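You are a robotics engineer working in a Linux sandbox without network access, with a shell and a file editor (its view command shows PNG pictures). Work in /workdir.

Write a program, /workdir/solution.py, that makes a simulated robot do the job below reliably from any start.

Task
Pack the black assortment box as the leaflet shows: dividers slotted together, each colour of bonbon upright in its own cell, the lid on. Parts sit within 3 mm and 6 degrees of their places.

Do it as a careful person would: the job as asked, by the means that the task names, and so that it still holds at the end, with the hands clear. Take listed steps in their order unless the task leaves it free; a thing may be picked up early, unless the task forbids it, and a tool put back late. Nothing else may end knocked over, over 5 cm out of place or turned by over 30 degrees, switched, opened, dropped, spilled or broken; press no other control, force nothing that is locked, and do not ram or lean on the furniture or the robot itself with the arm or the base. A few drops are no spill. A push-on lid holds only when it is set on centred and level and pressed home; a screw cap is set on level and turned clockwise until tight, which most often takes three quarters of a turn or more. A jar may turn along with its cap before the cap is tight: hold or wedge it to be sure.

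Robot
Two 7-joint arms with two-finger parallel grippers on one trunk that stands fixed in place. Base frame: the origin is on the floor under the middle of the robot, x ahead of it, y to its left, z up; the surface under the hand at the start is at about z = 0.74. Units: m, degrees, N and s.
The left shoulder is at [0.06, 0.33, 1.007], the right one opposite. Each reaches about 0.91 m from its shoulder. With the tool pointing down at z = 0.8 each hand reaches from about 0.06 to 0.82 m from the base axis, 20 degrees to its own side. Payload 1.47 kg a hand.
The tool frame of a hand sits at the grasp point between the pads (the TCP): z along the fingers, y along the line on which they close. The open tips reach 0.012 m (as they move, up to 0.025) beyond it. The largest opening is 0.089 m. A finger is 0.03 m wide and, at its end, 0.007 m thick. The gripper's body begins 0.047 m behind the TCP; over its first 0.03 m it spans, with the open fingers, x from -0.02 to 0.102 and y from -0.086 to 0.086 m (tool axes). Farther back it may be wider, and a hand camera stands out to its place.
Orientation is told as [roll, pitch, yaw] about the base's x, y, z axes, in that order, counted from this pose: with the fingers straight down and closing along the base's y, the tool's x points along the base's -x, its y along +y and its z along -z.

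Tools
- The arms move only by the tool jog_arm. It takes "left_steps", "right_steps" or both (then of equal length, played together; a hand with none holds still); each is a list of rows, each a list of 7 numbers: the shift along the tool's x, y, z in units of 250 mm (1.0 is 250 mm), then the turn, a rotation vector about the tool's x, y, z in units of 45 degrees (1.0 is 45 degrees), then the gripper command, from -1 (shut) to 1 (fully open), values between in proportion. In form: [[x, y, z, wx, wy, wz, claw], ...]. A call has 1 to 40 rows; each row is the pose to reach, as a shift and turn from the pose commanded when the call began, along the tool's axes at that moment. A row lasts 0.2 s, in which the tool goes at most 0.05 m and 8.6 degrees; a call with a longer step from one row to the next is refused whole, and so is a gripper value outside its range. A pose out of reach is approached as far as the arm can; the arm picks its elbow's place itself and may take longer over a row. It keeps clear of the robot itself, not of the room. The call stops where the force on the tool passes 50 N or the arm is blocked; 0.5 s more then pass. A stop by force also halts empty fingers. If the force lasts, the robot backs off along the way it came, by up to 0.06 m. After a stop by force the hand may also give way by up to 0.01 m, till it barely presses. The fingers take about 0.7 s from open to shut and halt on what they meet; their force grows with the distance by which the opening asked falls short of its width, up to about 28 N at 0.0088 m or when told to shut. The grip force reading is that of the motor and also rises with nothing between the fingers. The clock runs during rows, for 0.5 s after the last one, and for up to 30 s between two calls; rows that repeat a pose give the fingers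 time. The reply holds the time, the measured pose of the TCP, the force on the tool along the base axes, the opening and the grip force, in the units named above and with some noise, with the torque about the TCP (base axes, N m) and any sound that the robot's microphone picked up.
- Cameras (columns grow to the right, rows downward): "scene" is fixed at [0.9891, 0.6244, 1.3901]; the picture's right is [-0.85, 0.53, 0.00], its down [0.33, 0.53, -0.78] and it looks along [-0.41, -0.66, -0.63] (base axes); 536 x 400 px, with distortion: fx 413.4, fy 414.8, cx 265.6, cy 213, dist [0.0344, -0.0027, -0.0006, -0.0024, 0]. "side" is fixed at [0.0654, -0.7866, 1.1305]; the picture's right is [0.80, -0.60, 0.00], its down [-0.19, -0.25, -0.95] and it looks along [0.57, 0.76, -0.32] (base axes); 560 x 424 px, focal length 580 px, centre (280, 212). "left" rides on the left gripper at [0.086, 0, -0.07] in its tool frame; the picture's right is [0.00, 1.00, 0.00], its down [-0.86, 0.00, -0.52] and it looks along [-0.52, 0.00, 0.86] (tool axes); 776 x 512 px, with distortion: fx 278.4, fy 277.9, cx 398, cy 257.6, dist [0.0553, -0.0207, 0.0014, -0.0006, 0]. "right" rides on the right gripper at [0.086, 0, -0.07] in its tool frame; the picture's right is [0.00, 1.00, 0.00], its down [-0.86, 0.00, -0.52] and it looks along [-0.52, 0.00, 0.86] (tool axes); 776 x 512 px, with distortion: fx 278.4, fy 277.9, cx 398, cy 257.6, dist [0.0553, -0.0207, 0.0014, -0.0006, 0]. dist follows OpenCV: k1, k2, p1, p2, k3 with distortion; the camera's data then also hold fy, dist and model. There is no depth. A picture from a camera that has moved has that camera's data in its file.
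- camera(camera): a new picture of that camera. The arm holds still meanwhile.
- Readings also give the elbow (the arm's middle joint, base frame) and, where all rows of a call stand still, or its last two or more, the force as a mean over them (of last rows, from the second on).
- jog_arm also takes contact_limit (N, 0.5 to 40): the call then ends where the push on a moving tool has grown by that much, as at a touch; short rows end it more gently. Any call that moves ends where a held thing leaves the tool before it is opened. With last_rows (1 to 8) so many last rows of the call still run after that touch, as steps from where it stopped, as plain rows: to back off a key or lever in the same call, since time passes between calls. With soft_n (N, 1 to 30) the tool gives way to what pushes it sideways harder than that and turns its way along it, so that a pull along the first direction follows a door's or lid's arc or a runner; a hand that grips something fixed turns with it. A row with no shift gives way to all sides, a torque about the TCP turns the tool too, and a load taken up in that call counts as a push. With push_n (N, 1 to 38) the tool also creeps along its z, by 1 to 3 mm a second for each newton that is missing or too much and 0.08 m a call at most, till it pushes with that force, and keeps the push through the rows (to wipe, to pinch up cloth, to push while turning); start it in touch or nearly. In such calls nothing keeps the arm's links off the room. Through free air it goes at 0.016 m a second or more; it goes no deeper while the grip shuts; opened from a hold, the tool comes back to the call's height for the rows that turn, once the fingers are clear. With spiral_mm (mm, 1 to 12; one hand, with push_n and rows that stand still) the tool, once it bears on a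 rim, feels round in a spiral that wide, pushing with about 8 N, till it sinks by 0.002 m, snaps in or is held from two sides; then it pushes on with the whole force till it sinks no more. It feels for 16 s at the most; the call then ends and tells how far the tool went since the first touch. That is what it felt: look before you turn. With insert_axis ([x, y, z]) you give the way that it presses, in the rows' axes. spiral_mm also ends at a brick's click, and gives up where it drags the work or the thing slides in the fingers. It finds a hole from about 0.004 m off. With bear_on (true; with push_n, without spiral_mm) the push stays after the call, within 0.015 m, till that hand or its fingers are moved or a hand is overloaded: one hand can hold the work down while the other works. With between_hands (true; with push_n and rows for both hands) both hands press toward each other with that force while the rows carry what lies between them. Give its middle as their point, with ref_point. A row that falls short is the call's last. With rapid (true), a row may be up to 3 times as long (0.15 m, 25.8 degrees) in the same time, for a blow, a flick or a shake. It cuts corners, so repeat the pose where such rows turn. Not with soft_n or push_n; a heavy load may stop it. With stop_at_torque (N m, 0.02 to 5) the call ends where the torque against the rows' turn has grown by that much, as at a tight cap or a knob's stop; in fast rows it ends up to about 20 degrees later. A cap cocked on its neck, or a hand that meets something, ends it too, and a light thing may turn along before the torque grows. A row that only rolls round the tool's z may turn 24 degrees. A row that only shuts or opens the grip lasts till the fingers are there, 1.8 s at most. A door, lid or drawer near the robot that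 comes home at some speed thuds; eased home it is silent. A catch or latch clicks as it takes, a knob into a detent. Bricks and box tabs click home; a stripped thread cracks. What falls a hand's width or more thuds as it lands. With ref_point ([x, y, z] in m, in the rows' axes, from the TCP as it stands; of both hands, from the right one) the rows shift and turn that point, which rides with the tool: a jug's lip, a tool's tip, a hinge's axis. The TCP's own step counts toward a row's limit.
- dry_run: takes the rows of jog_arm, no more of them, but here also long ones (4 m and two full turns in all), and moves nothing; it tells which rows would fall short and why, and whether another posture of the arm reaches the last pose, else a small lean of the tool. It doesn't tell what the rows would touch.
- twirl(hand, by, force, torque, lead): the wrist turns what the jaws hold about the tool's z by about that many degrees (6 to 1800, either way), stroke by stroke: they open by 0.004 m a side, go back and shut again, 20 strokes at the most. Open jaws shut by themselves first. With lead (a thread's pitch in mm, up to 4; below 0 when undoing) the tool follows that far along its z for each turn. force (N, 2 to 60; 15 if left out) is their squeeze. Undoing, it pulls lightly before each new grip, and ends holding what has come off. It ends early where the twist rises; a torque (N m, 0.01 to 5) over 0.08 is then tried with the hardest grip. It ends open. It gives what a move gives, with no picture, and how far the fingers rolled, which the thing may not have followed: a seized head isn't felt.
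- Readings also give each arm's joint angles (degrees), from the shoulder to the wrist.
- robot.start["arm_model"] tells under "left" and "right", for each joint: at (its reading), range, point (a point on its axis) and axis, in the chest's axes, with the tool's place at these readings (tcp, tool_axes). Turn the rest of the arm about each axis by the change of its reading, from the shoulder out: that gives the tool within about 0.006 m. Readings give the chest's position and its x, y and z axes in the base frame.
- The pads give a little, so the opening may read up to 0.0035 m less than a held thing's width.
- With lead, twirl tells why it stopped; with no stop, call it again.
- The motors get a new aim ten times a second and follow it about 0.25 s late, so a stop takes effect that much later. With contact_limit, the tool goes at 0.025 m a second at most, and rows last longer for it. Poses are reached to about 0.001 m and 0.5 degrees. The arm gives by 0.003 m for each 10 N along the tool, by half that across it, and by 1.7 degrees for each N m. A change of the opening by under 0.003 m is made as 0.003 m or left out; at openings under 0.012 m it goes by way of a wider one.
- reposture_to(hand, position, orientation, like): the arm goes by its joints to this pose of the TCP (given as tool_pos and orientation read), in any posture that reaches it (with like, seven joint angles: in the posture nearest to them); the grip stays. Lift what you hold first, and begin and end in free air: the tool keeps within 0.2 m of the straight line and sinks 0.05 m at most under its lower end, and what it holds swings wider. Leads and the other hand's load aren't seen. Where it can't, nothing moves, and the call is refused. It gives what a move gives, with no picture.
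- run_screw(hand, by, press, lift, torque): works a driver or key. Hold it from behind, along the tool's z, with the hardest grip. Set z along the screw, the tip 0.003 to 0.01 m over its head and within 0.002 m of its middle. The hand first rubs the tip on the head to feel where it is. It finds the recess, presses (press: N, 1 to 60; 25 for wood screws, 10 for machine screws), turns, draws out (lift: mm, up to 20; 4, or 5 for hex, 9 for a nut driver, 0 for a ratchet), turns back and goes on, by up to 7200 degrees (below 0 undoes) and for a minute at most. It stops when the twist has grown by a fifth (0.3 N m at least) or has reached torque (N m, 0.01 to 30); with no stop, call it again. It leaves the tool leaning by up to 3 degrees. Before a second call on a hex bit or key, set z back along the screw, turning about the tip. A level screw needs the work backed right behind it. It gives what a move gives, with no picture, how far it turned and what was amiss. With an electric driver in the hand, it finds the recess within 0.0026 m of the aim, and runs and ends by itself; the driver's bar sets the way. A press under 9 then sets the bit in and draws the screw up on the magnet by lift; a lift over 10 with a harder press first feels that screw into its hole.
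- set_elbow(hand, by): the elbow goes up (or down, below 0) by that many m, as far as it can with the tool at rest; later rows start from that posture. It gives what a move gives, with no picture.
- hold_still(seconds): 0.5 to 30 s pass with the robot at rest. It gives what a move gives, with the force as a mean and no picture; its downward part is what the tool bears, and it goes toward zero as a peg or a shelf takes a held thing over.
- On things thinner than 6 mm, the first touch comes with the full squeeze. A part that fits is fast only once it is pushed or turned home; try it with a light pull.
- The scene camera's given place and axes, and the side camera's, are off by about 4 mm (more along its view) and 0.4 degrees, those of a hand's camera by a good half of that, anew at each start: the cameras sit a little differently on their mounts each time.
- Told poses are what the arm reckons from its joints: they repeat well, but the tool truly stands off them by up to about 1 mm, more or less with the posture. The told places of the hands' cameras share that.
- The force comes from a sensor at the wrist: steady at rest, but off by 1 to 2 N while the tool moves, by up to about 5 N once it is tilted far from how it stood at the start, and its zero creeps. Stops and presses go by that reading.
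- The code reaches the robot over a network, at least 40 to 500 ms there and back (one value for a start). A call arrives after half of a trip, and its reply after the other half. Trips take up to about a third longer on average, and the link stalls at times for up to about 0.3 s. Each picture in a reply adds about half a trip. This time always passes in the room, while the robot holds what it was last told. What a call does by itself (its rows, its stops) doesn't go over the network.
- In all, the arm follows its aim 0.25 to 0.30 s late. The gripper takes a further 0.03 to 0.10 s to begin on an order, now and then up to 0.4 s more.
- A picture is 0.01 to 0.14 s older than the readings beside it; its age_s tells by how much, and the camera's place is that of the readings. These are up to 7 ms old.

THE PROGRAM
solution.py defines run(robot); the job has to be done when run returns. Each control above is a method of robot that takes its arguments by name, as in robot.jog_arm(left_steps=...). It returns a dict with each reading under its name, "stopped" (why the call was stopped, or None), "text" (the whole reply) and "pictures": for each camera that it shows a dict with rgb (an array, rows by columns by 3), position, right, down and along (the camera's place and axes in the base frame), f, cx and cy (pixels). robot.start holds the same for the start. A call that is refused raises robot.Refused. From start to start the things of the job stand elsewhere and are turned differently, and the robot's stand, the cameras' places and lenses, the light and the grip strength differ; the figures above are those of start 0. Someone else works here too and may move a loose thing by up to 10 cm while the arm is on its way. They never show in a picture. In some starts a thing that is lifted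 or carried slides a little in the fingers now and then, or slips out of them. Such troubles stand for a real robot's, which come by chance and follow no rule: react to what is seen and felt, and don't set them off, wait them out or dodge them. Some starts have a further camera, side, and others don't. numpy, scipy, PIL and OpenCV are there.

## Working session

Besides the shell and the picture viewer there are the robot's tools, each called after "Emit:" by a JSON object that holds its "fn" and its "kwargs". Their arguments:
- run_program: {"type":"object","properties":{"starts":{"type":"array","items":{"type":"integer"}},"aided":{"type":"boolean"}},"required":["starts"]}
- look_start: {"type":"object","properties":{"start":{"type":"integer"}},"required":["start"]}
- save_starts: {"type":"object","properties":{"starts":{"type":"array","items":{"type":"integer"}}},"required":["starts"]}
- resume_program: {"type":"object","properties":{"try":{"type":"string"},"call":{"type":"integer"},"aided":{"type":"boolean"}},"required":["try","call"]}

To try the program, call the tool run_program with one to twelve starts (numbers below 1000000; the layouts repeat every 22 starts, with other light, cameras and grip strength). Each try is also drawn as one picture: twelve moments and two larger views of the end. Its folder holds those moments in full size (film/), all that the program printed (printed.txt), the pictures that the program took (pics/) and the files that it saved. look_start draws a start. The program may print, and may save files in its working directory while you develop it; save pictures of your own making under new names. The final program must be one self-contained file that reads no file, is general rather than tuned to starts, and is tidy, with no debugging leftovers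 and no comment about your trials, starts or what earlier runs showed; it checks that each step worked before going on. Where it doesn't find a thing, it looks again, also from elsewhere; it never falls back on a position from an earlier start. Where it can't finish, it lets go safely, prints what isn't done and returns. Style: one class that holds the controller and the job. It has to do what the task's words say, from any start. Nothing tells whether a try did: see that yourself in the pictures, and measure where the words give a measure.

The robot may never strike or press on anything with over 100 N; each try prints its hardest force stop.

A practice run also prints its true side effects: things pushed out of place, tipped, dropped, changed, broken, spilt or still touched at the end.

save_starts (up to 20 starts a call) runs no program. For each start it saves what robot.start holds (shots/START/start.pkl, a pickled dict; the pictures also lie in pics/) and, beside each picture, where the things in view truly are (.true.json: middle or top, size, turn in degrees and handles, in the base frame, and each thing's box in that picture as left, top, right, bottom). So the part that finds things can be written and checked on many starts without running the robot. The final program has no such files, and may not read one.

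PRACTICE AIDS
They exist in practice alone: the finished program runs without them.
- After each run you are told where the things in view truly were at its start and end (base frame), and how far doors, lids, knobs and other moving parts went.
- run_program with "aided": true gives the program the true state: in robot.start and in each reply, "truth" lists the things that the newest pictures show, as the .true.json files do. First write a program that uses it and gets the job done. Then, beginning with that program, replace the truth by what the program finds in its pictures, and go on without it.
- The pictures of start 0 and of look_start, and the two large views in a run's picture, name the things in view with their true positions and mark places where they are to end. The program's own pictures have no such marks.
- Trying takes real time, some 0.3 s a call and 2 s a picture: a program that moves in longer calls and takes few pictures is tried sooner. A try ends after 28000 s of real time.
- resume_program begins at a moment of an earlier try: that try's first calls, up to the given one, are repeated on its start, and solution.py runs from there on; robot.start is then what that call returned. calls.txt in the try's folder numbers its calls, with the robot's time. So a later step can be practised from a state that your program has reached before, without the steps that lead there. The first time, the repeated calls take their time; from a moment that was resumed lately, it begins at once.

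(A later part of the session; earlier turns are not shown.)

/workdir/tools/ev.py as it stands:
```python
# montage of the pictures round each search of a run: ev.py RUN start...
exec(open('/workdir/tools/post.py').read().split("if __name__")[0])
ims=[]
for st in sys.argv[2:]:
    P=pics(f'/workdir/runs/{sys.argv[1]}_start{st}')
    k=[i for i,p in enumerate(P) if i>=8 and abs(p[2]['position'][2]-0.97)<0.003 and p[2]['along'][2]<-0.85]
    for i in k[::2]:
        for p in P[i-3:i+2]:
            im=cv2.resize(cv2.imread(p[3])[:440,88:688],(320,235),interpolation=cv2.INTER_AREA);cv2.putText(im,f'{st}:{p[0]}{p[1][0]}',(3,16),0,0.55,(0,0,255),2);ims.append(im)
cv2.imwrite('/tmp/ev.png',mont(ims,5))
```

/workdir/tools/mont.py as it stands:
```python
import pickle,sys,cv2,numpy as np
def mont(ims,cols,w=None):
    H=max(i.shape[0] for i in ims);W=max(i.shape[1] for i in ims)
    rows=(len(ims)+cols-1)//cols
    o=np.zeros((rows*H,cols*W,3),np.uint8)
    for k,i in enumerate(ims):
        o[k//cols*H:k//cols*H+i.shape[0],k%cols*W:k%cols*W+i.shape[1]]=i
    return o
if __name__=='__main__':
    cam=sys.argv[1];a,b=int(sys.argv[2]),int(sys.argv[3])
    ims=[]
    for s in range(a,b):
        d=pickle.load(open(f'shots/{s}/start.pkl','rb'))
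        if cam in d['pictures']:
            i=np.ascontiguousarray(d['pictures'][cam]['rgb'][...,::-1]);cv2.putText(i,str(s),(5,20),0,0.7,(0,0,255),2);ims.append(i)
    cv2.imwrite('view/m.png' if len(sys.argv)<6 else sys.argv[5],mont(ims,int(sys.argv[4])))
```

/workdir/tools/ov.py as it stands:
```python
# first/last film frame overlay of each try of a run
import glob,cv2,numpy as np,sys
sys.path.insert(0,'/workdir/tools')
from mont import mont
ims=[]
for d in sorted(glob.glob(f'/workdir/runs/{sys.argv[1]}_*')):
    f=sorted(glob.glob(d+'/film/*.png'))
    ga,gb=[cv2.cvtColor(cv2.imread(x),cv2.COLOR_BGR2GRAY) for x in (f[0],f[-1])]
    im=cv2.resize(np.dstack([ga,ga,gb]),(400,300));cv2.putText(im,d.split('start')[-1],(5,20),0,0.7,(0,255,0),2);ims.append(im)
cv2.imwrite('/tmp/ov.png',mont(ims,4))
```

View /tmp/ov061.png

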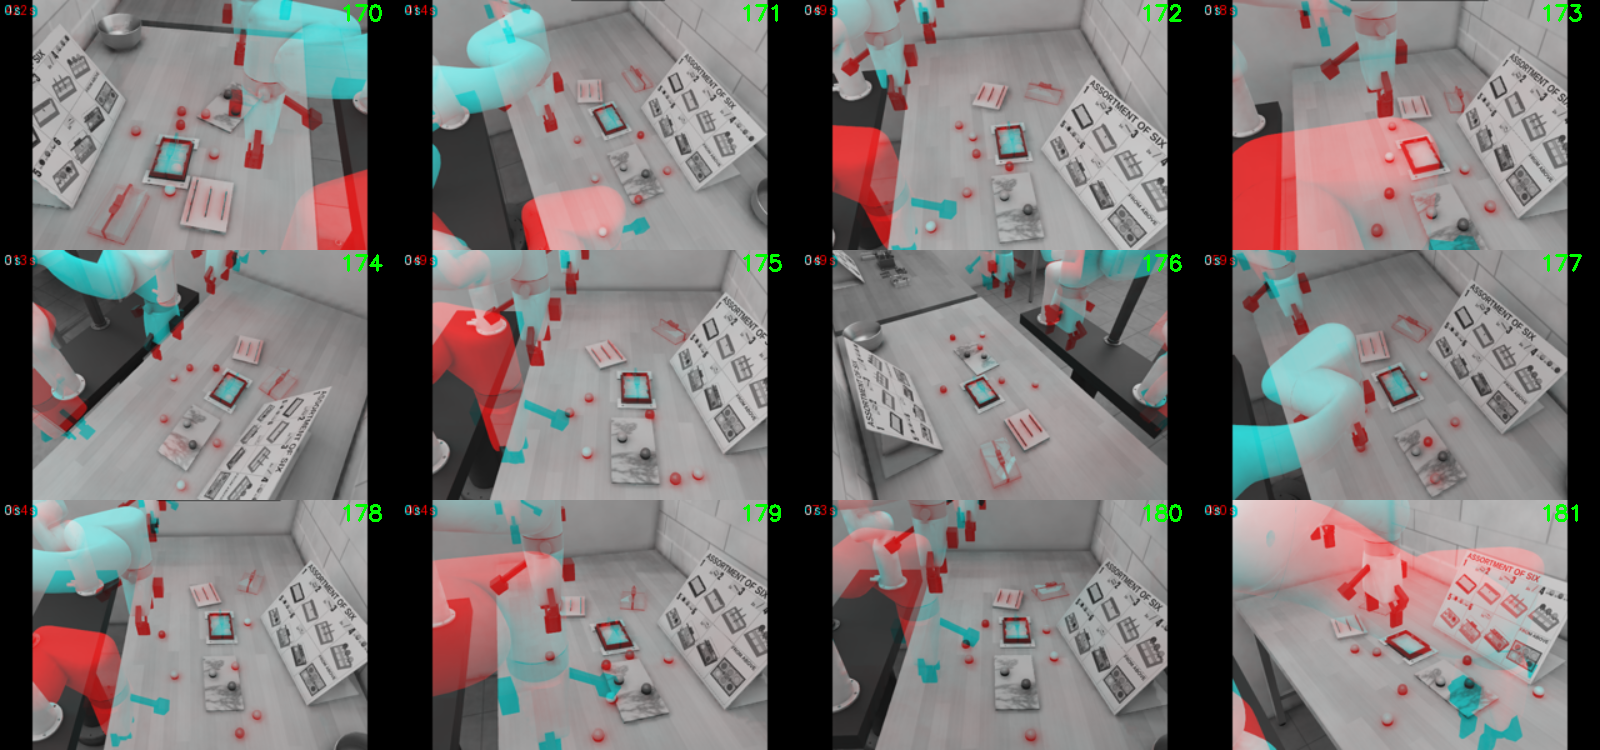

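View /workdir/runs/061_start181/film.png

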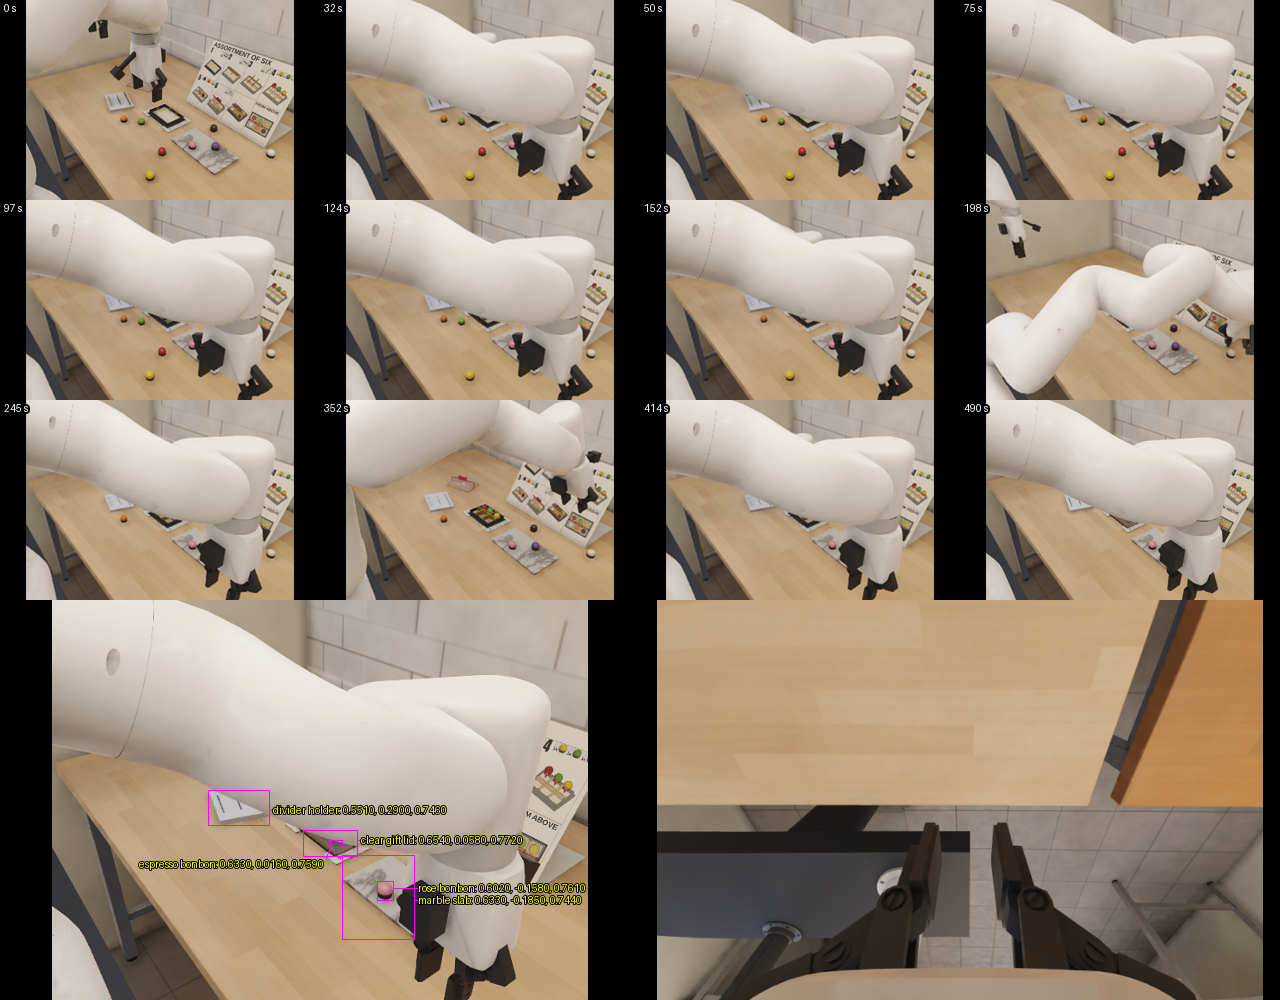

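Emit:
{"fn": "run_program", "kwargs": {"starts": [183,184,185,186,187,188,189,190,191,192,193,204]}}

```text
start 183: the program ran to its end; ended at 416 s after 194 calls; force stops 0; side effects: none; picture: runs/062_start183/film.png
truly, at the start (base frame, m): long divider middle [0.624, 0.286, 0.755], turned -67.0 degrees; short divider middle [0.551, 0.255, 0.755], turned -67.0 degrees; short divider middle [0.588, 0.27, 0.755], turned -67.0 degrees; lemon bonbon middle [0.755, 0.077, 0.753], turned -164.0 degrees; espresso bonbon middle [0.533, 0.083, 0.753], turned 156.0 degrees; cherry bonbon middle [0.425, -0.193, 0.753], turned 94.0 degrees; apricot bonbon middle [0.731, -0.206, 0.753], turned -22.0 degrees; coconut bonbon middle [0.493, -0.07, 0.753], turned -168.0 degrees; lime bonbon middle [0.562, -0.324, 0.753], turned -142.0 degrees; clear gift lid middle [0.826, 0.349, 0.766], turned 27.0 degrees; rose bonbon middle [0.602, -0.158, 0.761], turned -90.0 degrees; divider holder middle [0.588, 0.27, 0.746], turned -67.0 degrees; marble slab middle [0.633, -0.185, 0.744], turned -90.0 degrees; blueberry bonbon middle [0.664, -0.212, 0.761], turned -90.0 degrees; assortment box middle [0.653, 0.06, 0.751], turned -90.0 degrees
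truly, at the end (base frame, m): long divider middle [0.654, 0.059, 0.757], turned -90.0 degrees; short divider middle [0.653, 0.081, 0.757], turned 0.0 degrees; short divider middle [0.654, 0.038, 0.757], turned 0.0 degrees; lemon bonbon middle [0.675, 0.018, 0.759], turned 80.0 degrees; espresso bonbon middle [0.632, 0.018, 0.759], turned 102.0 degrees; cherry bonbon middle [0.675, 0.103, 0.759], turned 153.0 degrees; apricot bonbon middle [0.632, 0.06, 0.759], turned 72.0 degrees; coconut bonbon middle [0.632, 0.103, 0.759], turned 106.0 degrees; lime bonbon middle [0.675, 0.059, 0.759], turned -146.0 degrees; clear gift lid middle [0.653, 0.059, 0.772], turned -90.0 degrees; divider holder middle [0.587, 0.27, 0.746], turned -67.0 degrees; rose bonbon middle [0.602, -0.158, 0.761], turned -90.0 degrees; blueberry bonbon middle [0.664, -0.212, 0.761], turned -90.0 degrees; marble slab middle [0.633, -0.185, 0.744], turned -90.0 degrees

start 184: the program ran to its end; ended at 318 s after 183 calls; force stops 0; side effects: none; picture: runs/062_start184/film.png
truly, at the start (base frame, m): long divider middle [0.633, 0.353, 0.755], turned -98.0 degrees; short divider middle [0.554, 0.363, 0.755], turned -98.0 degrees; short divider middle [0.594, 0.358, 0.755], turned -98.0 degrees; lemon bonbon middle [0.493, 0.047, 0.753], turned -103.0 degrees; espresso bonbon middle [0.525, -0.015, 0.761], turned 157.0 degrees; cherry bonbon middle [0.686, -0.216, 0.753], turned -73.0 degrees; apricot bonbon middle [0.708, 0.142, 0.753], turned -175.0 degrees; coconut bonbon middle [0.614, 0.241, 0.753], turned 132.0 degrees; lime bonbon middle [0.583, -0.29, 0.753], turned 155.0 degrees; clear gift lid middle [0.791, 0.323, 0.766], turned -162.0 degrees;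 rose bonbon middle [0.518, -0.092, 0.761], turned -101.0 degrees; marble slab middle [0.543, -0.125, 0.744], turned -101.0 degrees; blueberry bonbon middle [0.569, -0.157, 0.761], turned -101.0 degrees; divider holder middle [0.594, 0.358, 0.746], turned -98.0 degrees; assortment box middle [0.603, 0.11, 0.751], turned -90.0 degrees
truly, at the end (base frame, m): long divider middle [0.604, 0.109, 0.757], turned 90.0 degrees; short divider middle [0.604, 0.13, 0.757], turned 180.0 degrees; short divider middle [0.604, 0.088, 0.757], turned 180.0 degrees; lemon bonbon middle [0.625, 0.067, 0.759], turned -11.0 degrees; espresso bonbon middle [0.583, 0.066, 0.759], turned -59.0 degrees; cherry bonbon middle [0.626, 0.15, 0.759], turned -42.0 degrees; apricot bonbon middle [0.584, 0.109, 0.759], turned -149.0 degrees; coconut bonbon middle [0.584, 0.152, 0.759], turned 141.0 degrees; lime bonbon middle [0.624, 0.108, 0.759], turned -144.0 degrees; clear gift lid middle [0.605, 0.108, 0.772], turned 90.0 degrees; divider holder middle [0.593, 0.358, 0.746], turned -97.0 degrees; blueberry bonbon middle [0.569, -0.157, 0.761], turned -101.0 degrees; marble slab middle [0.543, -0.125, 0.744], turned -101.0 degrees; rose bonbon middle [0.518, -0.092, 0.761], turned -101.0 degrees

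start 185: the program ran to its end; ended at 306 s after 163 calls; force stops 0; side effects: none; picture: runs/062_start185/film.png
truly, at the start (base frame, m): long divider middle [0.565, 0.235, 0.755], turned -85.0 degrees; short divider middle [0.486, 0.227, 0.755], turned -85.0 degrees; short divider middle [0.525, 0.231, 0.755], turned -85.0 degrees; lemon bonbon middle [0.467, -0.291, 0.753], turned -29.0 degrees; espresso bonbon middle [0.726, -0.37, 0.753], turned -112.0 degrees; cherry bonbon middle [0.492, -0.084, 0.753], turned 40.0 degrees; apricot bonbon middle [0.57, -0.288, 0.761], turned -124.0 degrees; coconut bonbon middle [0.712, -0.295, 0.753], turned -11.0 degrees; lime bonbon middle [0.648, -0.392, 0.753], turned -48.0 degrees; clear gift lid middle [0.732, 0.296, 0.766], turned -116.0 degrees; rose bonbon middle [0.572, -0.173, 0.761], turned -86.0 degrees; divider holder middle [0.525, 0.231, 0.746], turned -85.0 degrees; assortment box middle [0.603, 0.01, 0.751], turned -90.0 degrees; blueberry bonbon middle [0.637, -0.222, 0.761], turned -86.0 degrees; marble slab middle [0.605, -0.197, 0.744], turned -86.0 degrees
truly, at the end (base frame, m): long divider middle [0.604, 0.009, 0.757], turned -90.0 degrees; short divider middle [0.604, 0.03, 0.757], turned 0.0 degrees; short divider middle [0.604, -0.012, 0.757], turned 0.0 degrees; lemon bonbon middle [0.625, -0.034, 0.759], turned 127.0 degrees; espresso bonbon middle [0.583, -0.033, 0.759], turned -81.0 degrees; cherry bonbon middle [0.625, 0.051, 0.759], turned -79.0 degrees; apricot bonbon middle [0.583, 0.008, 0.759], turned 26.0 degrees; coconut bonbon middle [0.583, 0.051, 0.759], turned -73.0 degrees; lime bonbon middle [0.625, 0.009, 0.759], turned -107.0 degrees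; clear gift lid middle [0.605, 0.009, 0.772], turned 90.0 degrees; divider holder middle [0.525, 0.231, 0.746], turned -85.0 degrees; rose bonbon middle [0.572, -0.173, 0.761], turned -86.0 degrees; blueberry bonbon middle [0.637, -0.222, 0.761], turned -86.0 degrees; marble slab middle [0.605, -0.197, 0.744], turned -86.0 degrees

start 186: the program ran to its end; ended at 287 s after 150 calls; force stops 0; side effects: none; picture: runs/062_start186/film.png
truly, at the start (base frame, m): long divider middle [0.577, 0.128, 0.755], turned -77.0 degrees; short divider middle [0.499, 0.11, 0.755], turned -77.0 degrees; short divider middle [0.538, 0.119, 0.755], turned -77.0 degrees; lemon bonbon middle [0.714, -0.261, 0.753], turned -68.0 degrees; espresso bonbon middle [0.455, -0.119, 0.753], turned 135.0 degrees; cherry bonbon middle [0.701, -0.189, 0.753], turned -68.0 degrees; apricot bonbon middle [0.673, -0.326, 0.753], turned 118.0 degrees; coconut bonbon middle [0.624, -0.561, 0.753], turned 118.0 degrees; lime bonbon middle [0.698, -0.456, 0.753], turned -131.0 degrees; clear gift lid middle [0.704, 0.206, 0.766], turned -112.0 degrees; divider holder middle [0.538, 0.119, 0.746], turned -77.0 degrees; assortment box middle [0.603, -0.09, 0.751], turned -90.0 degrees; rose bonbon middle [0.552, -0.308, 0.761], turned -90.0 degrees; marble slab middle [0.583, -0.335, 0.744], turned -90.0 degrees; blueberry bonbon middle [0.614, -0.362, 0.761], turned -90.0 degrees
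truly, at the end (base frame, m): long divider middle [0.604, -0.089, 0.757], turned -90.0 degrees; short divider middle [0.604, -0.068, 0.757], turned -180.0 degrees; short divider middle [0.604, -0.11, 0.757], turned 180.0 degrees; lemon bonbon middle [0.624, -0.132, 0.759], turned -97.0 degrees; espresso bonbon middle [0.583, -0.131, 0.759], turned 136.0 degrees; cherry bonbon middle [0.624, -0.048, 0.759], turned 81.0 degrees; apricot bonbon middle [0.583, -0.089, 0.759], turned 59.0 degrees; coconut bonbon middle [0.582, -0.047, 0.759], turned 115.0 degrees; lime bonbon middle [0.625, -0.089, 0.759], turned -70.0 degrees; clear gift lid middle [0.604, -0.089, 0.772], turned 90.0 degrees; rose bonbon middle [0.552, -0.308, 0.761], turned -90.0 degrees; marble slab middle [0.583, -0.335, 0.744], turned -90.0 degrees; blueberry bonbon middle [0.614, -0.362, 0.761], turned -90.0 degrees; divider holder middle [0.537, 0.119, 0.746], turned -77.0 degrees

start 187: the program ran to its end; ended at 329 s after 167 calls; force stops 0; side effects: none; picture: runs/062_start187/film.png
truly, at the start (base frame, m): long divider middle [0.643, 0.325, 0.755], turned -75.0 degrees; short divider middle [0.566, 0.303, 0.755], turned -75.0 degrees; short divider middle [0.605, 0.314, 0.755], turned -75.0 degrees; lemon bonbon middle [0.694, -0.149, 0.753], turned -76.0 degrees; espresso bonbon middle [0.693, -0.25, 0.753], turned -50.0 degrees; cherry bonbon middle [0.386, -0.111, 0.753], turned 177.0 degrees; apricot bonbon middle [0.478, 0.115, 0.753], turned 102.0 degrees; coconut bonbon middle [0.373, -0.064, 0.753], turned 12.0 degrees; lime bonbon middle [0.369, 0.094, 0.753], turned 64.0 degrees; clear gift lid middle [0.871, 0.303, 0.766], turned -83.0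 degrees; divider holder middle [0.605, 0.314, 0.746], turned -75.0 degrees; rose bonbon middle [0.552, -0.108, 0.761], turned -90.0 degrees; marble slab middle [0.583, -0.135, 0.744], turned -90.0 degrees; blueberry bonbon middle [0.614, -0.162, 0.761], turned -90.0 degrees; assortment box middle [0.603, 0.11, 0.751], turned -90.0 degrees
truly, at the end (base frame, m): long divider middle [0.604, 0.108, 0.757], turned -90.0 degrees; short divider middle [0.604, 0.088, 0.757], turned 0.0 degrees; short divider middle [0.604, 0.13, 0.757], turned 0.0 degrees; lemon bonbon middle [0.624, 0.066, 0.759], turned -113.0 degrees; espresso bonbon middle [0.582, 0.066, 0.759], turned -53.0 degrees; cherry bonbon middle [0.626, 0.151, 0.759], turned -178.0 degrees; apricot bonbon middle [0.583, 0.109, 0.759], turned 135.0 degrees; coconut bonbon middle [0.583, 0.15, 0.759], turned 45.0 degrees; lime bonbon middle [0.624, 0.109, 0.759], turned -147.0 degrees; clear gift lid middle [0.604, 0.108, 0.772], turned -90.0 degrees; divider holder middle [0.605, 0.314, 0.746], turned -75.0 degrees; blueberry bonbon middle [0.614, -0.162, 0.761], turned -90.0 degrees; rose bonbon middle [0.552, -0.108, 0.761], turned -90.0 degrees; marble slab middle [0.583, -0.135, 0.744], turned -90.0 degrees

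start 188: the program ran to its end; ended at 325 s after 176 calls; force stops 0; side effects: none; picture: runs/062_start188/film.png
truly, at the start (base frame, m): long divider middle [0.579, 0.144, 0.755], turned -79.0 degrees; short divider middle [0.5, 0.13, 0.755], turned -79.0 degrees; short divider middle [0.54, 0.137, 0.755], turned -79.0 degrees; lemon bonbon middle [0.657, -0.474, 0.753], turned -123.0 degrees; espresso bonbon middle [0.734, -0.239, 0.753], turned -59.0 degrees; cherry bonbon middle [0.448, -0.287, 0.753], turned -60.0 degrees; apricot bonbon middle [0.755, -0.046, 0.753], turned -81.0 degrees; coconut bonbon middle [0.491, -0.178, 0.753], turned -162.0 degrees; lime bonbon middle [0.492, -0.086, 0.753], turned -96.0 degrees; clear gift lid middle [0.793, 0.192, 0.766], turned -12.0 degrees; rose bonbon middle [0.602, -0.258, 0.761], turned -90.0 degrees; divider holder middle [0.54, 0.137, 0.746], turned -79.0 degrees; marble slab middle [0.633, -0.285, 0.744], turned -90.0 degrees; assortment box middle [0.653, -0.04, 0.751], turned -90.0 degrees; blueberry bonbon middle [0.664, -0.312, 0.761], turned -90.0 degrees
truly, at the end (base frame, m): long divider middle [0.654, -0.041, 0.757], turned -90.0 degrees; short divider middle [0.654, -0.02, 0.757], turned 0.0 degrees; short divider middle [0.654, -0.062, 0.757], turned -180.0 degrees; lemon bonbon middle [0.675, -0.083, 0.759], turned -121.0 degrees; espresso bonbon middle [0.633, -0.082, 0.759], turned 146.0 degrees; cherry bonbon middle [0.675, 0.0, 0.759], turned -34.0 degrees; apricot bonbon middle [0.632, -0.04, 0.759], turned -171.0 degrees; coconut bonbon middle [0.632, 0.001, 0.759], turned -104.0 degrees; lime bonbon middle [0.674, -0.041, 0.759], turned 178.0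 degrees; clear gift lid middle [0.655, -0.042, 0.772], turned -90.0 degrees; rose bonbon middle [0.602, -0.258, 0.761], turned -90.0 degrees; marble slab middle [0.633, -0.285, 0.744], turned -90.0 degrees; blueberry bonbon middle [0.664, -0.312, 0.761], turned -90.0 degrees; divider holder middle [0.539, 0.137, 0.746], turned -79.0 degrees

start 189: the program ran to its end; ended at 376 s after 210 calls; force stops 0; side effects: none; picture: runs/062_start189/film.png
truly, at the start (base frame, m): long divider middle [0.651, 0.268, 0.755], turned -71.0 degrees; short divider middle [0.575, 0.242, 0.755], turned -71.0 degrees; short divider middle [0.613, 0.255, 0.755], turned -71.0 degrees; lemon bonbon middle [0.702, 0.123, 0.753], turned 107.0 degrees; espresso bonbon middle [0.465, 0.092, 0.753], turned 144.0 degrees; cherry bonbon middle [0.382, -0.331, 0.753], turned -137.0 degrees; apricot bonbon middle [0.572, -0.302, 0.761], turned 76.0 degrees; coconut bonbon middle [0.458, 0.007, 0.753], turned -92.0 degrees; lime bonbon middle [0.717, -0.075, 0.753], turned -135.0 degrees; clear gift lid middle [0.819, 0.223, 0.766], turned 89.0 degrees; rose bonbon middle [0.582, -0.218, 0.761], turned -97.0 degrees; marble slab middle [0.61, -0.249, 0.744], turned -97.0 degrees; assortment box middle [0.603, 0.01, 0.751], turned -90.0 degrees; blueberry bonbon middle [0.637, -0.279, 0.761], turned -97.0 degrees; divider holder middle [0.613, 0.255, 0.746], turned -71.0 degrees
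truly, at the end (base frame, m): long divider middle [0.604, 0.009, 0.757], turned -90.0 degrees; short divider middle [0.604, 0.03, 0.757], turned 0.0 degrees; short divider middle [0.604, -0.012, 0.757], turned 0.0 degrees; lemon bonbon middle [0.625, -0.033, 0.759], turned 47.0 degrees; espresso bonbon middle [0.582, -0.033, 0.759], turned 89.0 degrees; cherry bonbon middle [0.625, 0.05, 0.759], turned 159.0 degrees; apricot bonbon middle [0.583, 0.009, 0.759], turned 139.0 degrees; coconut bonbon middle [0.583, 0.051, 0.759], turned 59.0 degrees; lime bonbon middle [0.624, 0.008, 0.759], turned -136.0 degrees; clear gift lid middle [0.604, 0.009, 0.772], turned 90.0 degrees; blueberry bonbon middle [0.637, -0.279, 0.761], turned -97.0 degrees; rose bonbon middle [0.582, -0.218, 0.761], turned -97.0 degrees; divider holder middle [0.613, 0.256, 0.746], turned -71.0 degrees; marble slab middle [0.61, -0.249, 0.744], turned -97.0 degrees

start 190: the program ran to its end; ended at 452 s after 216 calls; force stops 0; side effects: none; picture: runs/062_start190/film.png
truly, at the start (base frame, m): long divider middle [0.594, 0.203, 0.755], turned -84.0 degrees; short divider middle [0.515, 0.194, 0.755], turned -84.0 degrees; short divider middle [0.554, 0.198, 0.755], turned -84.0 degrees; lemon bonbon middle [0.457, 0.077, 0.753], turned -11.0 degrees; espresso bonbon middle [0.723, -0.216, 0.753], turned 3.0 degrees; cherry bonbon middle [0.48, -0.35, 0.753], turned 24.0 degrees; apricot bonbon middle [0.54, -0.371, 0.761], turned 7.0 degrees; coconut bonbon middle [0.461, -0.065, 0.753], turned -123.0 degrees; lime bonbon middle [0.452, -0.01, 0.753], turned 119.0 degrees; clear gift lid middle [0.786, 0.178, 0.766], turned 4.0 degrees; rose bonbon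 middle [0.552, -0.258, 0.761], turned -90.0 degrees; marble slab middle [0.583, -0.285, 0.744], turned -90.0 degrees; divider holder middle [0.554, 0.198, 0.746], turned -84.0 degrees; blueberry bonbon middle [0.614, -0.312, 0.761], turned -90.0 degrees; assortment box middle [0.603, -0.04, 0.751], turned -90.0 degrees
truly, at the end (base frame, m): long divider middle [0.604, -0.041, 0.757], turned -90.0 degrees; short divider middle [0.604, -0.021, 0.757], turned 0.0 degrees; short divider middle [0.604, -0.063, 0.757], turned 0.0 degrees; lemon bonbon middle [0.625, -0.083, 0.759], turned 39.0 degrees; espresso bonbon middle [0.583, -0.083, 0.759], turned -21.0 degrees; cherry bonbon middle [0.625, 0.001, 0.759], turned -32.0 degrees; apricot bonbon middle [0.583, -0.041, 0.759], turned 31.0 degrees; coconut bonbon middle [0.583, 0.002, 0.759], turned 22.0 degrees; lime bonbon middle [0.625, -0.04, 0.759], turned 87.0 degrees; clear gift lid middle [0.605, -0.042, 0.772], turned -90.0 degrees; rose bonbon middle [0.552, -0.258, 0.761], turned -90.0 degrees; blueberry bonbon middle [0.614, -0.312, 0.761], turned -90.0 degrees; marble slab middle [0.583, -0.285, 0.744], turned -90.0 degrees; divider holder middle [0.554, 0.198, 0.746], turned -84.0 degrees

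start 191: the program ran to its end; ended at 332 s after 170 calls; force stops 0; side effects: none; picture: runs/062_start191/film.png
truly, at the start (base frame, m): long divider middle [0.685, 0.196, 0.755], turned -97.0 degrees; short divider middle [0.606, 0.206, 0.755], turned -97.0 degrees; short divider middle [0.645, 0.201, 0.755], turned -97.0 degrees; lemon bonbon middle [0.545, -0.326, 0.753], turned -24.0 degrees; espresso bonbon middle [0.534, -0.038, 0.753], turned 66.0 degrees; cherry bonbon middle [0.639, -0.184, 0.761], turned 98.0 degrees; apricot bonbon middle [0.537, 0.088, 0.753], turned -147.0 degrees; coconut bonbon middle [0.743, -0.147, 0.753], turned 119.0 degrees; lime bonbon middle [0.738, -0.242, 0.753], turned -64.0 degrees; clear gift lid middle [0.863, 0.163, 0.766], turned -101.0 degrees; divider holder middle [0.645, 0.201, 0.746], turned -97.0 degrees; rose bonbon middle [0.602, -0.258, 0.761], turned -90.0 degrees; assortment box middle [0.653, -0.04, 0.751], turned -90.0 degrees; marble slab middle [0.633, -0.285, 0.744], turned -90.0 degrees; blueberry bonbon middle [0.664, -0.312, 0.761], turned -90.0 degrees
truly, at the end (base frame, m): long divider middle [0.654, -0.041, 0.757], turned -90.0 degrees; short divider middle [0.654, -0.02, 0.757], turned 0.0 degrees; short divider middle [0.654, -0.063, 0.757], turned 0.0 degrees; lemon bonbon middle [0.675, -0.084, 0.759], turned 97.0 degrees; espresso bonbon middle [0.633, -0.084, 0.759], turned 156.0 degrees; cherry bonbon middle [0.675, 0.001, 0.759], turned 33.0 degrees; apricot bonbon middle [0.633, -0.042, 0.759], turned 83.0 degrees; coconut bonbon middle [0.633, 0.001, 0.759], turned -175.0 degrees; lime bonbon middle [0.676, -0.041, 0.759], turned 78.0 degrees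; clear gift lid middle [0.655, -0.042, 0.772], turned -90.0 degrees; rose bonbon middle [0.602, -0.258, 0.761], turned -90.0 degrees; marble slab middle [0.633, -0.285, 0.744], turned -90.0 degrees; blueberry bonbon middle [0.664, -0.312, 0.761], turned -90.0 degrees; divider holder middle [0.645, 0.201, 0.746], turned -97.0 degrees

start 192: the program ran to its end; ended at 314 s after 163 calls; force stops 0; side effects: none; picture: runs/062_start192/film.png
truly, at the start (base frame, m): long divider middle [0.572, 0.136, 0.755], turned -92.0 degrees; short divider middle [0.492, 0.138, 0.755], turned -92.0 degrees; short divider middle [0.532, 0.137, 0.755], turned -92.0 degrees; lemon bonbon middle [0.54, -0.026, 0.753], turned -80.0 degrees; espresso bonbon middle [0.658, -0.126, 0.753], turned 18.0 degrees; cherry bonbon middle [0.668, -0.187, 0.753], turned -24.0 degrees; apricot bonbon middle [0.786, -0.078, 0.753], turned 138.0 degrees; coconut bonbon middle [0.634, 0.116, 0.753], turned -128.0 degrees; lime bonbon middle [0.588, -0.179, 0.761], turned -97.0 degrees; clear gift lid middle [0.742, 0.198, 0.766], turned -99.0 degrees; rose bonbon middle [0.497, -0.209, 0.761], turned -115.0 degrees; blueberry bonbon middle [0.531, -0.284, 0.761], turned -115.0 degrees; marble slab middle [0.514, -0.247, 0.744], turned -115.0 degrees; divider holder middle [0.532, 0.137, 0.746], turned -92.0 degrees; assortment box middle [0.653, 0.01, 0.751], turned -90.0 degrees
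truly, at the end (base frame, m): long divider middle [0.654, 0.009, 0.757], turned -90.0 degrees; short divider middle [0.654, 0.03, 0.757], turned 0.0 degrees; short divider middle [0.654, -0.012, 0.757], turned 0.0 degrees; lemon bonbon middle [0.675, -0.034, 0.759], turned -25.0 degrees; espresso bonbon middle [0.632, -0.033, 0.759], turned 170.0 degrees; cherry bonbon middle [0.676, 0.051, 0.759], turned 6.0 degrees; apricot bonbon middle [0.633, 0.01, 0.759], turned 148.0 degrees; coconut bonbon middle [0.633, 0.051, 0.759], turned -35.0 degrees; lime bonbon middle [0.674, 0.008, 0.759], turned 143.0 degrees; clear gift lid middle [0.655, 0.008, 0.772], turned -90.0 degrees; blueberry bonbon middle [0.531, -0.284, 0.761], turned -115.0 degrees; marble slab middle [0.514, -0.247, 0.744], turned -115.0 degrees; rose bonbon middle [0.497, -0.209, 0.761], turned -115.0 degrees; divider holder middle [0.531, 0.137, 0.746], turned -91.0 degrees

start 193: the program ran to its end; ended at 340 s after 180 calls; force stops 0; side effects: none; picture: runs/062_start193/film.png
truly, at the start (base frame, m): long divider middle [0.678, 0.231, 0.755], turned -111.0 degrees; short divider middle [0.603, 0.259, 0.755], turned -111.0 degrees; short divider middle [0.641, 0.245, 0.755], turned -111.0 degrees; lemon bonbon middle [0.49, -0.171, 0.753], turned 57.0 degrees; espresso bonbon middle [0.733, -0.066, 0.753], turned -43.0 degrees; cherry bonbon middle [0.592, -0.306, 0.761], turned 110.0 degrees; apricot bonbon middle [0.491, 0.014, 0.753], turned -74.0 degrees; coconut bonbon middle [0.438, -0.354, 0.753], turned 87.0 degrees; lime bonbon middle [0.745, -0.247, 0.753], turned -49.0 degrees; clear gift lid middle [0.878, 0.231, 0.766], turned 90.0 degrees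; divider holder middle [0.641, 0.245, 0.746], turned -111.0 degrees; rose bonbon middle [0.602, -0.174, 0.761], turned -91.0 degrees; marble slab middle [0.633, -0.202, 0.744], turned -91.0 degrees; assortment box middle [0.653, 0.06, 0.751], turned -90.0 degrees; blueberry bonbon middle [0.663, -0.229, 0.761], turned -91.0 degrees
truly, at the end (base frame, m): long divider middle [0.654, 0.059, 0.757], turned 90.0 degrees; short divider middle [0.654, 0.08, 0.757], turned 180.0 degrees; short divider middle [0.655, 0.039, 0.757], turned 180.0 degrees; lemon bonbon middle [0.675, 0.017, 0.759], turned -32.0 degrees; espresso bonbon middle [0.634, 0.018, 0.759], turned -35.0 degrees; cherry bonbon middle [0.675, 0.101, 0.759], turned 77.0 degrees; apricot bonbon middle [0.633, 0.059, 0.759], turned -73.0 degrees; coconut bonbon middle [0.632, 0.101, 0.759], turned 55.0 degrees; lime bonbon middle [0.675, 0.06, 0.759], turned 40.0 degrees; clear gift lid middle [0.655, 0.059, 0.772], turned 90.0 degrees; divider holder middle [0.637, 0.246, 0.746], turned -111.0 degrees; rose bonbon middle [0.602, -0.174, 0.761], turned -91.0 degrees; blueberry bonbon middle [0.663, -0.229, 0.761], turned -91.0 degrees; marble slab middle [0.633, -0.202, 0.744], turned -91.0 degrees

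start 204: the program ran to its end; ended at 316 s after 164 calls; force stops 0; side effects: none; picture: runs/062_start204/film.png
truly, at the start (base frame, m): long divider middle [0.63, 0.314, 0.755], turned -64.0 degrees; short divider middle [0.558, 0.279, 0.755], turned -64.0 degrees; short divider middle [0.594, 0.297, 0.755], turned -64.0 degrees; lemon bonbon middle [0.449, 0.051, 0.753], turned -3.0 degrees; espresso bonbon middle [0.717, -0.012, 0.753], turned 5.0 degrees; cherry bonbon middle [0.486, -0.274, 0.753], turned -96.0 degrees; apricot bonbon middle [0.502, 0.07, 0.753], turned -78.0 degrees; coconut bonbon middle [0.493, -0.127, 0.753], turned -7.0 degrees; lime bonbon middle [0.704, -0.228, 0.753], turned 164.0 degrees; clear gift lid middle [0.843, 0.292, 0.766], turned 168.0 degrees; rose bonbon middle [0.552, -0.108, 0.761], turned -90.0 degrees; marble slab middle [0.583, -0.135, 0.744], turned -90.0 degrees; blueberry bonbon middle [0.614, -0.162, 0.761], turned -90.0 degrees; divider holder middle [0.594, 0.297, 0.746], turned -64.0 degrees; assortment box middle [0.603, 0.11, 0.751], turned -90.0 degrees
truly, at the end (base frame, m): long divider middle [0.604, 0.111, 0.757], turned -90.0 degrees; short divider middle [0.604, 0.132, 0.757], turned 0.0 degrees; short divider middle [0.604, 0.09, 0.757], turned 0.0 degrees; lemon bonbon middle [0.625, 0.069, 0.759], turned -93.0 degrees; espresso bonbon middle [0.583, 0.068, 0.759], turned -25.0 degrees; cherry bonbon middle [0.626, 0.153, 0.759], turned -94.0 degrees; apricot bonbon middle [0.584, 0.111, 0.759], turned -46.0 degrees; coconut bonbon middle [0.584, 0.152, 0.759], turned -94.0 degrees; lime bonbon middle [0.624, 0.112, 0.759], turned -160.0 degrees; clear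 gift lid middle [0.605, 0.111, 0.772], turned 90.0 degrees; divider holder middle [0.594, 0.297, 0.746], turned -64.0 degrees; blueberry bonbon middle [0.614, -0.162, 0.761], turned -90.0 degrees; rose bonbon middle [0.552, -0.108, 0.761], turned -90.0 degrees
```

```bash
cd /workdir && cat runs/062_*/printed.txt | wc -c; python3 tools/leafshift.py 062; python3 tools/post.py 062; python3 tools/ov.py 062; python3 tools/ev.py 062 183 184 185 186 187 188 189 190 191 192 193 204
cat > /tmp/m4.py <<'E'
import numpy as np
R={170:([653,8],[654,30],[654,-13],[675,-33],[632,-33],[675,50],[633,8],[632,50],[675,9],[654,8],[653,10]),
171:([654,59],[654,80],[653,38],[675,17],[633,15],[675,101],[633,59],[632,102],[675,59],[655,58],[653,60]),
172:([654,-40],[654,-19],[654,-60],[674,-82],[633,-81],[675,3],[633,-41],[634,2],[674,-41],[654,-39],[653,-40]),
173:([604,9],[605,30],[605,-12],[625,-33],[583,-33],[624,50],[583,9],[583,51],[625,8],[605,8],[603,10]),
174:([604,9],[604,30],[604,-12],[625,-33],[583,-33],[624,51],[582,9],[582,51],[624,8],[605,9],[603,10]),
175:([654,-42],[655,-21],[654,-62],[676,-85],[634,-83],[676,1],[633,-42],[633,0],[676,-41],[654,-42],[653,-40]),
176:([653,-41],[653,-20],[653,-63],[673,-83],[632,-84],[674,1],[632,-41],[632,0],[673,-41],[653,-42],[653,-40]),
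177:([654,59],[654,80],[654,38],[675,16],[632,18],[676,101],[632,59],[633,101],[675,59],[655,58],[653,60]),
178:([654,58],[654,80],[653,38],[675,17],[633,16],[676,100],[634,60],[633,100],[674,60],[655,59],[653,60]),
179:([654,58],[654,79],[654,37],[673,17],[633,15],[675,101],[633,59],[632,100],[674,59],[655,58],[653,60]),
180:([604,-41],[604,-20],[603,-62],[625,-83],[583,-82],[625,1],[583,-41],[583,1],[625,-40],[604,-41],[603,-40]),
181:([654,59],[654,80],[655,38],[676,16],[633,16],[675,101],[634,59],[634,101],[675,60],[654,58],[653,60]),
183:([654,59],[653,81],[654,38],[675,18],[632,18],[675,103],[632,60],[632,103],[675,59],[653,59],[653,60]),
184:([604,109],[604,130],[604,88],[625,67],[583,66],[626,150],[584,109],[584,152],[624,108],[605,108],[603,110]),
185:([604,9],[604,30],[604,-12],[625,-34],[583,-33],[625,51],[583,8],[583,51],[625,9],[605,9],[603,10]),
186:([604,-89],[604,-68],[604,-110],[624,-132],[583,-131],[624,-48],[583,-89],[582,-47],[625,-89],[604,-89],[603,-90]),
187:([604,108],[604,130],[604,88],[624,66],[582,66],[626,151],[583,109],[583,150],[624,109],[604,108],[603,110]),
188:([654,-41],[654,-20],[654,-62],[675,-83],[633,-82],[675,0],[632,-40],[632,1],[674,-41],[655,-42],[653,-40]),
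189:([604,9],[604,30],[604,-12],[625,-33],[582,-33],[625,50],[583,9],[583,51],[624,8],[604,9],[603,10]),
190:([604,-41],[604,-21],[604,-63],[625,-83],[583,-83],[625,1],[583,-41],[583,2],[625,-40],[605,-42],[603,-40]),
191:([654,-41],[654,-20],[654,-63],[675,-84],[633,-84],[675,1],[633,-42],[633,1],[676,-41],[655,-42],[653,-40]),
192:([654,9],[654,30],[654,-12],[675,-34],[632,-33],[676,51],[633,10],[633,51],[674,8],[655,8],[653,10]),
193:([654,59],[654,80],[655,39],[675,17],[634,18],[675,101],[633,59],[632,101],[675,60],[655,59],[653,60]),
204:([604,111],[604,132],[604,90],[625,69],[583,68],[626,153],[584,111],[584,152],[624,112],[605,111],[603,110])}
N='long s+ s- lemon espresso cherry apricot coconut lime lid'.split()
S=np.array([(0,0),(0,21),(0,-21),(21,-42),(-21,-42),(21,42),(-21,0),(-21,42),(21,0),(0,0)])
a=[]
for k,v in R.items():
    v=np.array(v,float);c=v[:3].mean(0)
    d=np.linalg.norm(v[:10]-S-c,axis=1);d0=np.linalg.norm(v[:10]-S-v[10],axis=1)
    a.append('%d: %.1f/%.1f'%(k,d.max(),d0.max()))
print('worst part mm vs grid / vs box start:',', '.join(a))
E
python3 /tmp/m4.py
```

```text
0
062_start183 leaflet shift mm:  0.7  0.5  0.5  0.5  0.4  0.3  0.7  0.4  0.3  0.5  0.1 ['288s', '340s', '416s']
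062_start184 leaflet shift mm:  0.4  0.3  0.3  0.4  0.4  0.4  0.4  0.4  0.4  0.4  0.1 ['230s', '271s', '318s']
062_start185 leaflet shift mm:  0.5  0.5  0.5  0.5  0.5  0.5  0.5  0.5  0.4  0.5  0.0 ['219s', '261s', '306s']
062_start186 leaflet shift mm:  0.3  0.3  0.3  0.4  0.3  0.4  0.3  0.3  0.4  0.3  0.1 ['218s', '257s', '287s']
062_start187 leaflet shift mm:  0.6  0.6  0.6  0.6  0.6  0.6  0.6  0.5  0.5  0.6  0.1 ['244s', '290s', '329s']
062_start188 leaflet shift mm:  0.3  0.3  0.3  0.3  0.3  0.3    ?  0.3  0.3  0.3  0.0 ['238s', '280s', '325s']
062_start189 leaflet shift mm:  0.3  0.3  0.3  0.3  0.3  0.3  0.3  0.3  0.3  0.3  0.1 ['253s', '324s', '376s']
062_start190 leaflet shift mm:  0.3  0.3  0.3  0.3  0.3  0.3  0.3  0.3  0.3  0.3  0.0 ['297s', '380s', '452s']
062_start191 leaflet shift mm:  0.3  0.3  0.3  0.3  0.3  0.2  0.2  0.3  0.3  0.2  0.1 ['235s', '283s', '332s']
062_start192 leaflet shift mm:  0.3  0.2  0.2  0.2  0.2  0.2  0.2  0.2  0.2  0.3  0.1 ['230s', '279s', '314s']
062_start193 leaflet shift mm:  0.4  0.3  0.3  0.3  0.4  0.4  0.4  0.4  0.4  0.3  0.1 ['251s', '295s', '340s']
062_start204 leaflet shift mm:    ?  0.3  0.3  0.3  0.3  0.3  0.4  0.4  0.3  0.3  0.0 ['232s', '275s', '316s']
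062_start183 searches [(195, 'l', [0.5, 0.05]), (197, 'l', [0.57, 0.12])]
     213 che[0.0 0.9] lim[0.7 -0.3] lem[0.5 0.2] coc[-0.8 1.1] apr[-0.9 0.6] esp[-0.6 0.3]
062_start184 searches [(178, 'l', [0.72, 0.28]), (180, 'l', [0.79, 0.35]), (182, 'l', [0.72, 0.28]), (184, 'l', [0.8, 0.35])]
     199 che[0.7 -0.5] lim[-1.1 -0.5] lem[-0.2 0.2] coc[1.2 0.8] apr[0.3 0.6] esp[-0.3 -0.8]
062_start185 searches []
     177 che[-0.6 0.3] lim[0.1 0.2] lem[-0.5 -0.4] coc[0.1 0.2] apr[-0.2 -0.5] esp[-0.3 -0.3]
062_start186 searches []
     161 che[-0.5 -1.1] lim[0.9 0.6] lem[-0.7 -1.1] coc[-0.5 -0.1] apr[-0.2 0.4] esp[0.1 -0.4]
062_start187 searches []
     183 che[1.2 -0.2] lim[-1.1 0.5] lem[-0.8 -0.2] coc[0.1 -0.7] apr[-0.2 0.0] esp[-0.8 -1.1]
062_start188 searches [(112, 'r', [0.62, -0.51]), (114, 'r', [0.69, -0.44]), (169, 'r', [0.7, -0.29]), (171, 'r', [0.77, -0.22])]
     190 che[-0.6 -0.4] lim[-0.6 1.0] lem[0.1 0.5] coc[-1.1 0.3] apr[-1.7 1.2] esp[-0.3 0.8]
062_start189 searches [(60, 'l', [0.56, 0.1]), (63, 'l', [0.63, 0.17]), (91, 'l', [0.57, 0.08]), (94, 'l', [0.64, 0.15])]
     230 che[-0.3 -1.2] lim[-0.8 -1.0] lem[-0.2 0.1] coc[-0.4 -0.5] apr[-0.9 0.2] esp[-0.5 -0.3]
062_start190 searches [(85, 'r', [0.49, -0.26]), (87, 'r', [0.56, -0.19]), (197, 'r', [0.56, -0.16]), (199, 'r', [0.63, -0.08]), (213, 'r', [0.36, -0.21]), (215, 'r', [0.43, -0.14])]
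     235 che[0.2 -0.1] lim[0.4 1.0] lem[-0.0 0.6] coc[-0.4 1.1] apr[-0.2 0.6] esp[0.3 0.3]
062_start191 searches []
     186 che[0.2 0.8] lim[1.0 0.5] lem[0.1 -0.8] coc[0.2 0.9] apr[-0.3 -0.3] esp[-0.4 -0.4]
062_start192 searches []
     179 che[0.7 -0.1] lim[-0.3 -0.7] lem[-0.5 -0.1] coc[-0.4 0.1] apr[-0.5 1.0] esp[-1.1 -0.0]
062_start193 searches []
     196 che[0.1 0.2] lim[0.6 1.1] lem[-0.1 0.5] coc[-1.2 1.1] apr[-0.8 0.2] esp[0.7 0.6]
062_start204 searches []
     180 che[0.5 0.1] lim[-0.3 1.3] lem[0.2 0.6] coc[0.9 0.2] apr[0.2 0.2] esp[-0.6 -0.7]
worst part mm vs grid / vs box start: 170: 0.9/2.2, 171: 2.0/3.2, 172: 1.7/2.0, 173: 1.9/2.8, 174: 1.4/2.2, 175: 1.5/3.6, 176: 1.1/2.0, 177: 1.4/2.8, 178: 1.9/2.8, 179: 2.2/3.2, 180: 1.1/1.4, 181: 1.2/2.8, 183: 1.8/1.4, 184: 1.4/2.8, 185: 1.0/2.2, 186: 1.4/1.4, 187: 1.2/2.2, 188: 1.4/2.8, 189: 1.4/2.2, 190: 1.7/2.8, 191: 1.2/2.8, 192: 1.4/2.8, 193: 1.4/2.2, 204: 1.4/2.2
```

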